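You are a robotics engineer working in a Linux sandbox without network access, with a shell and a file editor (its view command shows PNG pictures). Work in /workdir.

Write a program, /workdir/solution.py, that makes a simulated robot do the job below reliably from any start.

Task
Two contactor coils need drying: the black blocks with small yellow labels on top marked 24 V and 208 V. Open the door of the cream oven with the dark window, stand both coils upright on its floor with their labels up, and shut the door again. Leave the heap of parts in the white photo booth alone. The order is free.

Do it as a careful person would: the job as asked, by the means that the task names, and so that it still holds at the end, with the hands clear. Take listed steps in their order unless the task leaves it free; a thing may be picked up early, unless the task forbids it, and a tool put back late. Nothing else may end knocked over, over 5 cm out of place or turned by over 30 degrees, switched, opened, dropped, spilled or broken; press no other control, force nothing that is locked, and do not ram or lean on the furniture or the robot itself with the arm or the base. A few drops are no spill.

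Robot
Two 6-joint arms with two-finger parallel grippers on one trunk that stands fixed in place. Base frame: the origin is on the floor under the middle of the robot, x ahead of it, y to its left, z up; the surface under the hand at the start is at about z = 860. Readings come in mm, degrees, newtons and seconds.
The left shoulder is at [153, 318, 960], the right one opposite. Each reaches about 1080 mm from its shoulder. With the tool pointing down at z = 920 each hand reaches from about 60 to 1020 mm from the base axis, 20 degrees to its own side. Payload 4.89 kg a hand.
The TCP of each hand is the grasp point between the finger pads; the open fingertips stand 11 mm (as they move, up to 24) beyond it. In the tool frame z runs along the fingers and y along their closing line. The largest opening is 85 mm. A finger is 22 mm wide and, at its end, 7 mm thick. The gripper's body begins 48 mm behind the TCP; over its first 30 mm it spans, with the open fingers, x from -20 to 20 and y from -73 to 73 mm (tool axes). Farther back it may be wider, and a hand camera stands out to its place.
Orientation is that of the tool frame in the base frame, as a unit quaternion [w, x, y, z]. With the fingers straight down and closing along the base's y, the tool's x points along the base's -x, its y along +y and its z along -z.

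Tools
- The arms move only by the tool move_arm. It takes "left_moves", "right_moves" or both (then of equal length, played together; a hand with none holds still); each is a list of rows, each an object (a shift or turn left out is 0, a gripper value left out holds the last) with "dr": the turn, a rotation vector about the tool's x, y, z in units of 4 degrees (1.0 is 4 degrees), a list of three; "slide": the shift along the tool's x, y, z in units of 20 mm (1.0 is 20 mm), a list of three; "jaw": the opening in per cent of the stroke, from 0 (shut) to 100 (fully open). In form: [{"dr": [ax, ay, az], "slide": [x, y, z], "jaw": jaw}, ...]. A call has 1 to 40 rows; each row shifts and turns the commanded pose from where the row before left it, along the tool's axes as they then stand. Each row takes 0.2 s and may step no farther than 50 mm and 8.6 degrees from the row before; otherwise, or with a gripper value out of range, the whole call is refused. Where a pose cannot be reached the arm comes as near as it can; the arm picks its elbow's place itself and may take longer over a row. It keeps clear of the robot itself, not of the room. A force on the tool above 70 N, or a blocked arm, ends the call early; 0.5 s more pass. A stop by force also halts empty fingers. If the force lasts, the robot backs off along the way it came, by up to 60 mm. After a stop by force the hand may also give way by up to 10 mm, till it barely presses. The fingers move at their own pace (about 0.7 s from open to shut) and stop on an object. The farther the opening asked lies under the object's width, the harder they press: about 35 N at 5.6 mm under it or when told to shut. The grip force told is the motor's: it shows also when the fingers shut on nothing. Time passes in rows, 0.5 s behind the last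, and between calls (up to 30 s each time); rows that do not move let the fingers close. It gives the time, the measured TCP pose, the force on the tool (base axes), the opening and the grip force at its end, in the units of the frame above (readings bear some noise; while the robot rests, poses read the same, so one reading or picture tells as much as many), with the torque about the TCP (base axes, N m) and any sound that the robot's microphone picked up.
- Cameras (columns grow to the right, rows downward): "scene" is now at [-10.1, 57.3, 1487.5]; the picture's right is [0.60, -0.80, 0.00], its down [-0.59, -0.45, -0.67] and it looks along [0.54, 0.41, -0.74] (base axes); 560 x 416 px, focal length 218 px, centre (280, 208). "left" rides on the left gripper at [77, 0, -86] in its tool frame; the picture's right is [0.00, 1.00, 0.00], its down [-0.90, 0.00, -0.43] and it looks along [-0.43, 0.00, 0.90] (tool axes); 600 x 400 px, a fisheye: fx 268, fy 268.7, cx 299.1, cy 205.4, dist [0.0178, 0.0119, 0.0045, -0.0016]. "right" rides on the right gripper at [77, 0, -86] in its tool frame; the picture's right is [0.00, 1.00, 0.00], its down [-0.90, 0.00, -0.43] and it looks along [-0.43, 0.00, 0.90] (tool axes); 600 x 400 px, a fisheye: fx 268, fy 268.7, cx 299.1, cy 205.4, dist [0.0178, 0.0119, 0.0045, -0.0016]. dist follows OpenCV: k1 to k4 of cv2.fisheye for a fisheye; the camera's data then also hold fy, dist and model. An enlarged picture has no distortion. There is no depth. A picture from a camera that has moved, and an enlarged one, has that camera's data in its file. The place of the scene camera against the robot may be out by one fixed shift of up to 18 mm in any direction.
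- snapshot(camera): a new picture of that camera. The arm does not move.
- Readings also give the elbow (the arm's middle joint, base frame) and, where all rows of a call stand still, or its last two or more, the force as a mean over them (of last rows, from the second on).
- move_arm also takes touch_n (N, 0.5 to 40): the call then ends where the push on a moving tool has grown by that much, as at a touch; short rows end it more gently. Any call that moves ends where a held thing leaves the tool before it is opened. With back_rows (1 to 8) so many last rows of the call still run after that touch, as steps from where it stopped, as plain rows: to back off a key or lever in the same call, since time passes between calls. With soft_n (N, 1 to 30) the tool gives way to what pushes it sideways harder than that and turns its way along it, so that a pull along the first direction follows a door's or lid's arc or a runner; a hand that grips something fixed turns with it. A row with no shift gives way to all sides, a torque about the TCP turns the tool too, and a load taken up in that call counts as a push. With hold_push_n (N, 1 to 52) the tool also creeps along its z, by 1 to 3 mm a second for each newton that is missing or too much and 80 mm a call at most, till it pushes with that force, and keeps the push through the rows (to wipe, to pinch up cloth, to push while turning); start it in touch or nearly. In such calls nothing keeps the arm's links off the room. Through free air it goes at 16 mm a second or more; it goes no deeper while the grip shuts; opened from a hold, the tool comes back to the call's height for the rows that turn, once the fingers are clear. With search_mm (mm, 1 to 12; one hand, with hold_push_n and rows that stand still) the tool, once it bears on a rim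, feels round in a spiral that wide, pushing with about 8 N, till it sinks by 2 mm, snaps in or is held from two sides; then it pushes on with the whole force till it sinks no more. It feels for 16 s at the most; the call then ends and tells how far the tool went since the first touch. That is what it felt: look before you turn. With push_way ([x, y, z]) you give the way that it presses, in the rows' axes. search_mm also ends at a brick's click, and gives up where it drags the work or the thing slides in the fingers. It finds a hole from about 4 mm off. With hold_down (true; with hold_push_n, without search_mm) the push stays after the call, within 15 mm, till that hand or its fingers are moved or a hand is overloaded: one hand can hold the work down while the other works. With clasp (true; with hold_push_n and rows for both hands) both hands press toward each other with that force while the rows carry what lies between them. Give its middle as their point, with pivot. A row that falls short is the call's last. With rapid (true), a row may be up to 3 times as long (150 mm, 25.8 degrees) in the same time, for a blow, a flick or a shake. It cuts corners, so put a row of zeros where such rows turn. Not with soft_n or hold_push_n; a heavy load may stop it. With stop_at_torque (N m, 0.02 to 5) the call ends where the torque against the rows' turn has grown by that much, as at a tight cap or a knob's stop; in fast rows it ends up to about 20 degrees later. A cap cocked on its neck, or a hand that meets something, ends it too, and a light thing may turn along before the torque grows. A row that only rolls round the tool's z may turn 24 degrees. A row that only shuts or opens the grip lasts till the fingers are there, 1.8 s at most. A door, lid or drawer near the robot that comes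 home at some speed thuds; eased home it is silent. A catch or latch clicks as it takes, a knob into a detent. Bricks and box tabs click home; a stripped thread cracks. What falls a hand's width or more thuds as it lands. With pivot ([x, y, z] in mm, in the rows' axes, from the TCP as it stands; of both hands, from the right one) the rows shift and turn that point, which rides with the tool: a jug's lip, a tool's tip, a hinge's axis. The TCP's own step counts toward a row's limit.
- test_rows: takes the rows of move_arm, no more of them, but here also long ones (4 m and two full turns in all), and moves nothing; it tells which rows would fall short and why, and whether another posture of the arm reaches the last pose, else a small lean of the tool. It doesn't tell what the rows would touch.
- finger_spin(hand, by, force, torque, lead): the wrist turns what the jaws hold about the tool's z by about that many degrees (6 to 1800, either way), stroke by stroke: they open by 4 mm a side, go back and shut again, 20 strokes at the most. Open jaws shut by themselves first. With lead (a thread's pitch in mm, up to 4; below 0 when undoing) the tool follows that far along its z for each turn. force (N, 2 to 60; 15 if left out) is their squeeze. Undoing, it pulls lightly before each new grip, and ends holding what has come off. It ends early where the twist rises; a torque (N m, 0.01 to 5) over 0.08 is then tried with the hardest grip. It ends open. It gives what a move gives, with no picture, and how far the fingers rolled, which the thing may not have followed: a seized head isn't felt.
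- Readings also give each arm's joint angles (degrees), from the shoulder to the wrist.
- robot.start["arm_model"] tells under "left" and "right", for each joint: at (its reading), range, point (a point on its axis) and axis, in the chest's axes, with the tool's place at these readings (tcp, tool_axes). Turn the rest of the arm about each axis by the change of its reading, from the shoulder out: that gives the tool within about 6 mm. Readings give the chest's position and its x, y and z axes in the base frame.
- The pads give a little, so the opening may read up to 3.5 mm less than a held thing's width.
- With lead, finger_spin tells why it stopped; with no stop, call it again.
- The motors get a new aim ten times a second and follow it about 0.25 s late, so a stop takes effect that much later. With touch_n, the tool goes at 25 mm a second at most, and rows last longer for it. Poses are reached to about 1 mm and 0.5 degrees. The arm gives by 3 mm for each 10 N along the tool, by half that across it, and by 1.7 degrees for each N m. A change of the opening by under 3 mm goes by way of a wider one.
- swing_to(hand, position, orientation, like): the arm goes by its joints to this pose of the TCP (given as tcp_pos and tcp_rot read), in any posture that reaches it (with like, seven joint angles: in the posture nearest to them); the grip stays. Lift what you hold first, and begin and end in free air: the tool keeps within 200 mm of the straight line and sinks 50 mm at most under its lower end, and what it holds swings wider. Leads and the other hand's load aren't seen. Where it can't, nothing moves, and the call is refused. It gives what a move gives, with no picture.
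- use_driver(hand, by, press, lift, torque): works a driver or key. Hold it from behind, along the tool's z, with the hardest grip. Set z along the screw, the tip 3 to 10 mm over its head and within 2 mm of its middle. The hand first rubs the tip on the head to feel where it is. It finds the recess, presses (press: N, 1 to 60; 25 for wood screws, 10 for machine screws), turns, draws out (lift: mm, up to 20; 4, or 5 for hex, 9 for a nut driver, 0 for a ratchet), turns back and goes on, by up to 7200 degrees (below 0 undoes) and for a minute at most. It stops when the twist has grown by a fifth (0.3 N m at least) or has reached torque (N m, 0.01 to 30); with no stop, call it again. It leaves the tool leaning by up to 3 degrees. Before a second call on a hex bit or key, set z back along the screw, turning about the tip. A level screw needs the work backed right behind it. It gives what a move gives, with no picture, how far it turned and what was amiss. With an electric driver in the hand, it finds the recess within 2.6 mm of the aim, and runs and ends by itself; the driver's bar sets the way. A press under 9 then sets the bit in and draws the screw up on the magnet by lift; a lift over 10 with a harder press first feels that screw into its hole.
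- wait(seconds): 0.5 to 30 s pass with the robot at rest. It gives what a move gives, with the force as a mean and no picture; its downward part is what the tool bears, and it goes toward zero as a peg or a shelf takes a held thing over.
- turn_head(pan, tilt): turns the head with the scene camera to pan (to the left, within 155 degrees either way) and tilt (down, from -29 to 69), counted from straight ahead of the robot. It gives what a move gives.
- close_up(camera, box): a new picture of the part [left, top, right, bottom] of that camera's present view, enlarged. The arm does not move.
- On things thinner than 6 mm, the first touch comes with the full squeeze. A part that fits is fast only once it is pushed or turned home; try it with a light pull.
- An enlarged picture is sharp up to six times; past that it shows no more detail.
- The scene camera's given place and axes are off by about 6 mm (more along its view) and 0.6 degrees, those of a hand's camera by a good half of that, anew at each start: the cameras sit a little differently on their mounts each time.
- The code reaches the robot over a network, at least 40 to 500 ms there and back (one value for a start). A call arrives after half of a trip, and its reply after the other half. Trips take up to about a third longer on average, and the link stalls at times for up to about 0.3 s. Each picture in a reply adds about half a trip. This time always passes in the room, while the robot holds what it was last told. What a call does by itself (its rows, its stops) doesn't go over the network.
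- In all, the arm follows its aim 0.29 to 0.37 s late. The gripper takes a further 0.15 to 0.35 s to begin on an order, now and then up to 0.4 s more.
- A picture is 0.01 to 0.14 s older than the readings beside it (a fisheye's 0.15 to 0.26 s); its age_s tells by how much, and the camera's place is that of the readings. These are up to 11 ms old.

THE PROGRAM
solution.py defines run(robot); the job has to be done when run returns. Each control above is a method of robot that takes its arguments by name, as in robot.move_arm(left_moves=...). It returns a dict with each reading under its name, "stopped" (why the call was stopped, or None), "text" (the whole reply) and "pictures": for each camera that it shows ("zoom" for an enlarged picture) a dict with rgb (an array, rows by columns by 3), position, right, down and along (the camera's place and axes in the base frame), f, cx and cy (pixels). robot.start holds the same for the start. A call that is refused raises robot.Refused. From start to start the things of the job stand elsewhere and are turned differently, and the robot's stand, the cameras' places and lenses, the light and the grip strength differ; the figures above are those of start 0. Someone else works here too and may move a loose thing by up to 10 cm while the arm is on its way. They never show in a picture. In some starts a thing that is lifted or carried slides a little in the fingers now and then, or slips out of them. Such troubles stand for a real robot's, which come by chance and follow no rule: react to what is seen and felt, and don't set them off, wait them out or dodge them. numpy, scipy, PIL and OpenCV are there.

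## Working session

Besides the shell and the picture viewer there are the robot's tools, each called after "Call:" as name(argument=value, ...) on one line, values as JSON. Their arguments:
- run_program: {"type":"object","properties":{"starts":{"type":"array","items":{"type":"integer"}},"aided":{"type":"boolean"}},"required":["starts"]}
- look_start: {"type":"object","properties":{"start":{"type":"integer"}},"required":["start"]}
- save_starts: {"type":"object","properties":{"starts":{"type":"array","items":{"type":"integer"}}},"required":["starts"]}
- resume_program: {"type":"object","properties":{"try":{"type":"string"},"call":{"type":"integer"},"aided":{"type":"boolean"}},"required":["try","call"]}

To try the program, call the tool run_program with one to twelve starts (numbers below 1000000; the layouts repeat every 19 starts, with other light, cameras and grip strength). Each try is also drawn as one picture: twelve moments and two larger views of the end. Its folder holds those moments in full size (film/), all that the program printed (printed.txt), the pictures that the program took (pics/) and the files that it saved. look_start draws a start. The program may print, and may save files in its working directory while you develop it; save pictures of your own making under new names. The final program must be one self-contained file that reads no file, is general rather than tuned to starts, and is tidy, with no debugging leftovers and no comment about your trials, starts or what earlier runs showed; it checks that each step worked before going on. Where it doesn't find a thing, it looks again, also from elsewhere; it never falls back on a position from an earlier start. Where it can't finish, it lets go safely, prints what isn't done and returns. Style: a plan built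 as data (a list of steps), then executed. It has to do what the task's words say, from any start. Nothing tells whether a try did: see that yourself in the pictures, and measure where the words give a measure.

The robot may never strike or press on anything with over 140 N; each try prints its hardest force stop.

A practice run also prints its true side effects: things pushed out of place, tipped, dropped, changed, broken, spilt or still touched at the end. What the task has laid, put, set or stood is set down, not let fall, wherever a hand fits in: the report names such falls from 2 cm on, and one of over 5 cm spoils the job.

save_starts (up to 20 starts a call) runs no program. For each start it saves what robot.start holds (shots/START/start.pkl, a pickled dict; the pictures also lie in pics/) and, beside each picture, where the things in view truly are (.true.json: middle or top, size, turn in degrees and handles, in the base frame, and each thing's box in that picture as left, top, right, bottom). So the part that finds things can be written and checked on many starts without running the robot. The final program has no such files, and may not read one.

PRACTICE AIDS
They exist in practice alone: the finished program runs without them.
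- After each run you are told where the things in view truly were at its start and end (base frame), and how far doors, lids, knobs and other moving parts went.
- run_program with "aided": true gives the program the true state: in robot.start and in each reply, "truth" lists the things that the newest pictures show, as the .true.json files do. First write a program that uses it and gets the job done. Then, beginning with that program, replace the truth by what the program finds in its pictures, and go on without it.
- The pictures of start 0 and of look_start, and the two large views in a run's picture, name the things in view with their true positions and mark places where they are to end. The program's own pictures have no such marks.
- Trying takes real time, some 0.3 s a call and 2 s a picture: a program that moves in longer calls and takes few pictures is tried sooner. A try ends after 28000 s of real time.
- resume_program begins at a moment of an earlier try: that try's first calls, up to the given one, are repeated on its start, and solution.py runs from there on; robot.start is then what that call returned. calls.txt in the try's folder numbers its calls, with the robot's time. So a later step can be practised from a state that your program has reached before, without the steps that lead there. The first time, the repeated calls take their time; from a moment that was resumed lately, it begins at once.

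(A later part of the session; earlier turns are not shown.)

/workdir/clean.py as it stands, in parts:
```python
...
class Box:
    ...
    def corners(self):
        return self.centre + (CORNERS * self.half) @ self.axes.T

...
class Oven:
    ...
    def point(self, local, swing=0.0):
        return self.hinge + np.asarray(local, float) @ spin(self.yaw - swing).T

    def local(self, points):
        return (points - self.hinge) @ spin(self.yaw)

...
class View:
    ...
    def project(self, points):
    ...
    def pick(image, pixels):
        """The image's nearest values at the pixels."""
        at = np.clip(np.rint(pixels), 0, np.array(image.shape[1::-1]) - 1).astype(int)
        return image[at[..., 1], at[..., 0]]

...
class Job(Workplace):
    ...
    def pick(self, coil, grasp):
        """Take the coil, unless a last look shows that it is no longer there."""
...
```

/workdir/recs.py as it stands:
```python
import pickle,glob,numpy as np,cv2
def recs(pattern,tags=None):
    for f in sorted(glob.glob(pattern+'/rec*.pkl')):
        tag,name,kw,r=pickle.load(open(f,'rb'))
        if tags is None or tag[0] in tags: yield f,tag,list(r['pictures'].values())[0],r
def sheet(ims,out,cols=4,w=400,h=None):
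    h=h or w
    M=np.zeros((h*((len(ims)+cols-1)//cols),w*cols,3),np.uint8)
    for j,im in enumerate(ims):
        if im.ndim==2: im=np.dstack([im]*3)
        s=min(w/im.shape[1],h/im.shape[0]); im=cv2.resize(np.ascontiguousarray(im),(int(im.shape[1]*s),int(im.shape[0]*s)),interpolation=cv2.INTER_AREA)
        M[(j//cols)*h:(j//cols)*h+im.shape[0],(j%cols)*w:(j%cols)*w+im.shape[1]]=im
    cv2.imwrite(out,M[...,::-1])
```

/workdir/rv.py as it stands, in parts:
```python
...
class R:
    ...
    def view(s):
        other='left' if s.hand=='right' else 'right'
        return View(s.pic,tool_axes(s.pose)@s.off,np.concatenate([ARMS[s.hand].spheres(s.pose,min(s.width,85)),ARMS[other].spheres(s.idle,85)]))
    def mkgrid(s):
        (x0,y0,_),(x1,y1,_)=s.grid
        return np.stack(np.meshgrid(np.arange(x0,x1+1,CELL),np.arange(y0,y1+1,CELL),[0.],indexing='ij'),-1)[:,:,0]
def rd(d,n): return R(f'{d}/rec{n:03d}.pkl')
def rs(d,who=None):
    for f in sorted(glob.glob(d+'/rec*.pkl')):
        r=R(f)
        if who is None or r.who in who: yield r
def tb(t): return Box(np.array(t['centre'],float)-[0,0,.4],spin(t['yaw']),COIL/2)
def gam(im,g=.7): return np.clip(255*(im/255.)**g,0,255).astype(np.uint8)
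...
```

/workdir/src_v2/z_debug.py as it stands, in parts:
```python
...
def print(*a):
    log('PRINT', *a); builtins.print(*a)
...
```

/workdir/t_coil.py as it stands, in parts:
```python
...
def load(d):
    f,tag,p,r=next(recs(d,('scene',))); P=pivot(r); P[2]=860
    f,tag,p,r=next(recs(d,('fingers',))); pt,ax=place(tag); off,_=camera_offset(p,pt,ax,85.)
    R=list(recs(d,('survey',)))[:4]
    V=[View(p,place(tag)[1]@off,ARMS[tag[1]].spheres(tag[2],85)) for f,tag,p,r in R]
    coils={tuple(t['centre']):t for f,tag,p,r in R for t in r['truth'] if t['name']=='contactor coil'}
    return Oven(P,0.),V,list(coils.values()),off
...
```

View /workdir/pics/a.png

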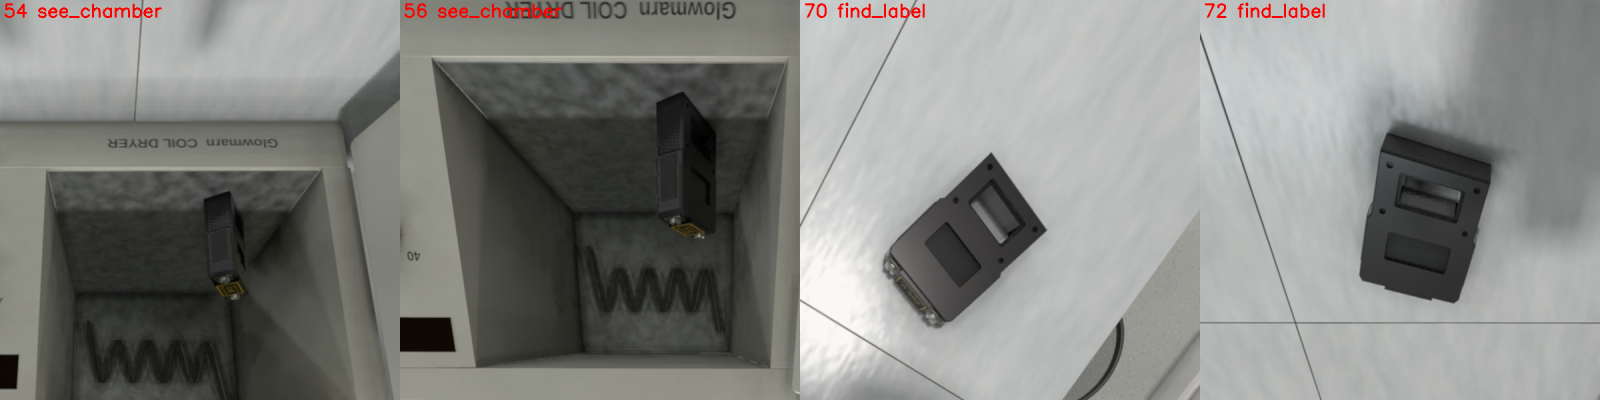

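```bash
cd /workdir && python - <<'EOF'
from rv import *
import glob
ims=[]
for f,n in (('runs/009_start2/heights138.npy',138),('runs/009_start2/heights016.npy',16),('runs/009_start6/heights037.npy',37)):
    H=np.load(f); r=rd(f[:15],n); g=r.mkgrid()
    im=cv2.applyColorMap((H.astype(float)*1.7).clip(0,255).astype(np.uint8),cv2.COLORMAP_JET)[...,::-1]
    im=np.ascontiguousarray(cv2.resize(im,None,fx=4,fy=4,interpolation=0))
    P=lambda p:(int((p[1]-g[0,0,1])/5*4+2),int((p[0]-g[0,0,0])/5*4+2))
    cv2.circle(im,P((-258,-378)),24,(255,255,255),1)
    for t in r.coils:
        c=r.oven.local(tb(t).corners()); cv2.polylines(im,[cv2.convexHull(np.array([P(p) for p in c]))],True,(255,255,255),1)
    ims.append(im[::-1,::-1])
ims+=[gam(rd('runs/009_start2',n).pic['rgb']) for n in (132,134,136,138)]
sheet(ims,'pics/a.png',4,480)
EOF
```

```text
(no output)
```

View /workdir/pics/a.png

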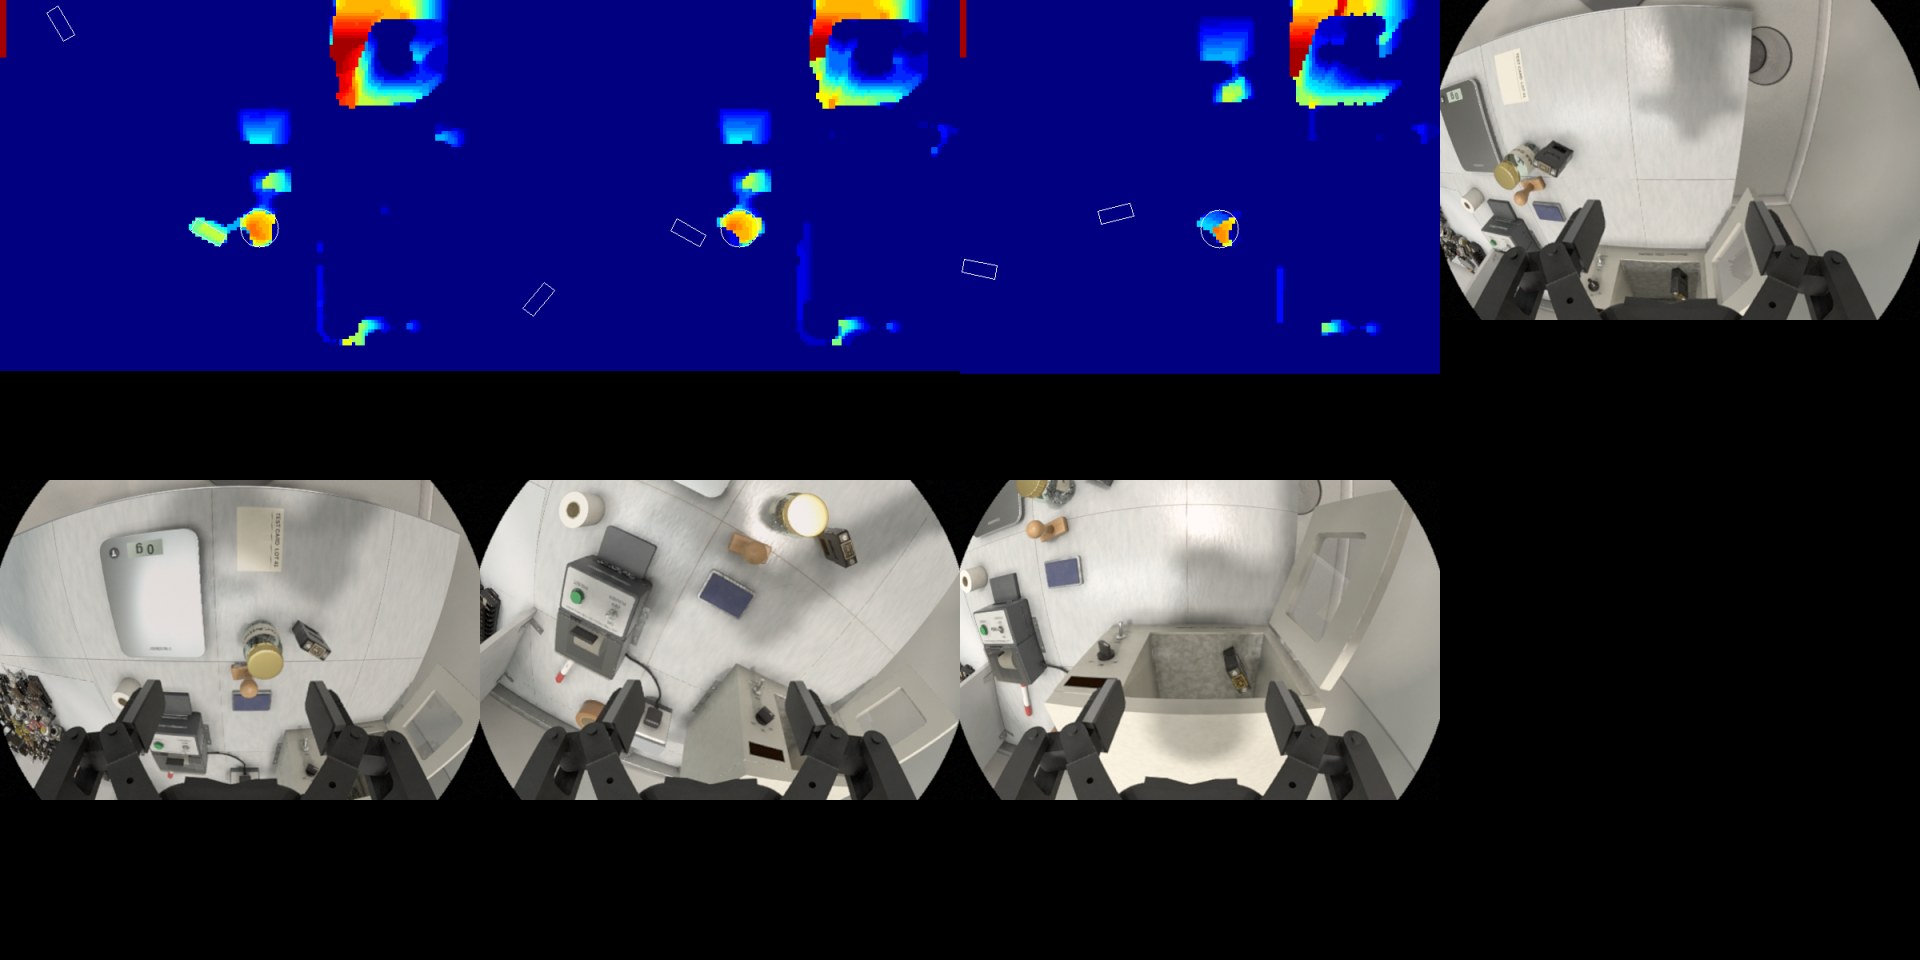

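```bash
cd /workdir && grep -E "^ *(12[0-9]|13[0-9]) " runs/009_start2/log.txt | cut -c1-200; cat > t_ch.py <<'EOF'
from rv import *
import sys
def yellowness(view, points):
    pixels = view.project(points)
    red, green, blue = np.moveaxis(view.pick(view.tint, pixels), -1, 0)
    return (np.minimum(red, 1.3 * green) - blue) / (red + 0.15) * view.pick(view.usable, pixels)
ims=[]
for d in sys.argv[1:]:
    rr=list(rs(d,['see_chamber']))
    for a,b in list(zip(rr[::2],rr[1::2]))[:5]:
        vs=[a.view(),b.view()]
        g=np.stack(np.meshgrid(np.arange(10,200,1.5),np.arange(-210,-20,1.5),[111.],indexing='ij'),-1)[:,:,0]
        P=a.oven.point(g)
        m=[ndimage.gaussian_filter(yellowness(v,P).clip(0),4) for v in vs]; mm=np.min(m,axis=0)
        pk=(mm==ndimage.maximum_filter(mm,15))&(mm>0.02)
        print(d[-7:],a.n,[(g[i,j,:2].tolist(),round(float(mm[i,j]),2)) for i,j in zip(*np.nonzero(pk))],[a.oven.local(np.array(t['centre'])).round().tolist() for t in a.coils if a.oven.local(np.array(t['centre']))[0]>0])
EOF
python t_ch.py runs/009_start2 runs/009_start6
```

```text
 122  322.1 set_down Box([ 62.2 -66.4  75.5] yaw 30 tilt 0 ERR [ 1.   1.3 -0.5] -0 tt 0)
 126  327.9 any [Box([ 65.3 -65.9  75.5] yaw 30 tilt 0 ERR [ 4.   1.8 -0.5] 0 tt 0), 0.61] lab 0.56
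 126  327.9 any [Box([ 27.  -52.6  66. ] yaw 88 tilt 90 ERR [-34.3  15.3 -10. ] 58 tt 0), 0.46] lab 0.00
 130  338.6 any [Box([ 64.2 -65.9  75.5] yaw 30 tilt 0 ERR [ 2.9  1.8 -0.5] 0 tt 0), 0.64] lab 0.56
 130  338.6 any [Box([ 26.6 -52.9  66. ] yaw 88 tilt 90 ERR [-34.6  14.9 -10. ] 58 tt 0), 0.46] lab 0.00
 138  360.9 any [Box([-263.4 -296.9   35.5] yaw 60 tilt 0 ERR [ 2.3  1.3 -0.5] -1 tt 0), 0.80] lab 0.28
 138  360.9 plan_stowing None
_start2 27 [([74.5, -210.0], 0.06), ([116.5, -21.0], 0.03), ([145.0, -210.0], 0.07), ([176.5, -21.0], 0.03), ([179.5, -190.5], 0.04), ([199.0, -187.5], 0.05)] []
_start2 48 [([100.0, -210.0], 0.06), ([103.0, -21.0], 0.03), ([118.0, -210.0], 0.06), ([124.0, -21.0], 0.03), ([142.0, -21.0], 0.03), ([160.0, -210.0], 0.06), ([199.0, -192.0], 0.04)] []
_start2 62 [([77.5, -210.0], 0.06), ([104.5, -210.0], 0.06), ([110.5, -21.0], 0.04), ([155.5, -210.0], 0.06), ([199.0, -189.0], 0.05)] []
_start2 83 [([37.0, -40.5], 0.02), ([92.5, -210.0], 0.04), ([104.5, -21.0], 0.03), ([127.0, -210.0], 0.05), ([133.0, -21.0], 0.04), ([154.0, -189.0], 0.03), ([157.0, -210.0], 0.04), ([163.0, -21.0], 0.02), ([199.0, -189.0], 0.04)] []
_start2 97 [([59.5, -34.5], 0.02), ([65.5, -210.0], 0.04), ([104.5, -210.0], 0.04), ([110.5, -21.0], 0.04), ([139.0, -21.0], 0.04), ([142.0, -210.0], 0.05), ([181.0, -21.0], 0.02), ([199.0, -189.0], 0.04)] []
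_start6 27 [([10.0, -210.0], 0.03), ([20.5, -21.0], 0.02), ([121.0, -21.0], 0.02), ([199.0, -190.5], 0.03)] []
_start6 54 [([10.0, -210.0], 0.03), ([11.5, -67.5], 0.06), ([62.5, -73.5], 0.43), ([113.5, -22.5], 0.03), ([152.5, -190.5], 0.02), ([197.5, -190.5], 0.03)] [[61.0, -73.0, 76.0]]
_start6 58 [([10.0, -210.0], 0.03), ([10.0, -66.0], 0.06), ([62.5, -73.5], 0.4), ([92.5, -40.5], 0.02), ([158.5, -190.5], 0.02), ([193.0, -189.0], 0.03)] [[61.0, -73.0, 76.0]]
_start6 88 [([10.0, -67.5], 0.06), ([17.5, -210.0], 0.02), ([61.0, -73.5], 0.4), ([95.5, -40.5], 0.02), ([112.0, -21.0], 0.02), ([130.0, -21.0], 0.02), ([199.0, -189.0], 0.03), ([199.0, -49.5], 0.02)] [[61.0, -73.0, 76.0]]
_start6 118 [([10.0, -210.0], 0.03), ([14.5, -67.5], 0.05), ([64.0, -72.0], 0.41), ([130.0, -21.0], 0.03), ([178.0, -30.0], 0.02), ([199.0, -190.5], 0.03)] [[61.0, -73.0, 76.0]]
```

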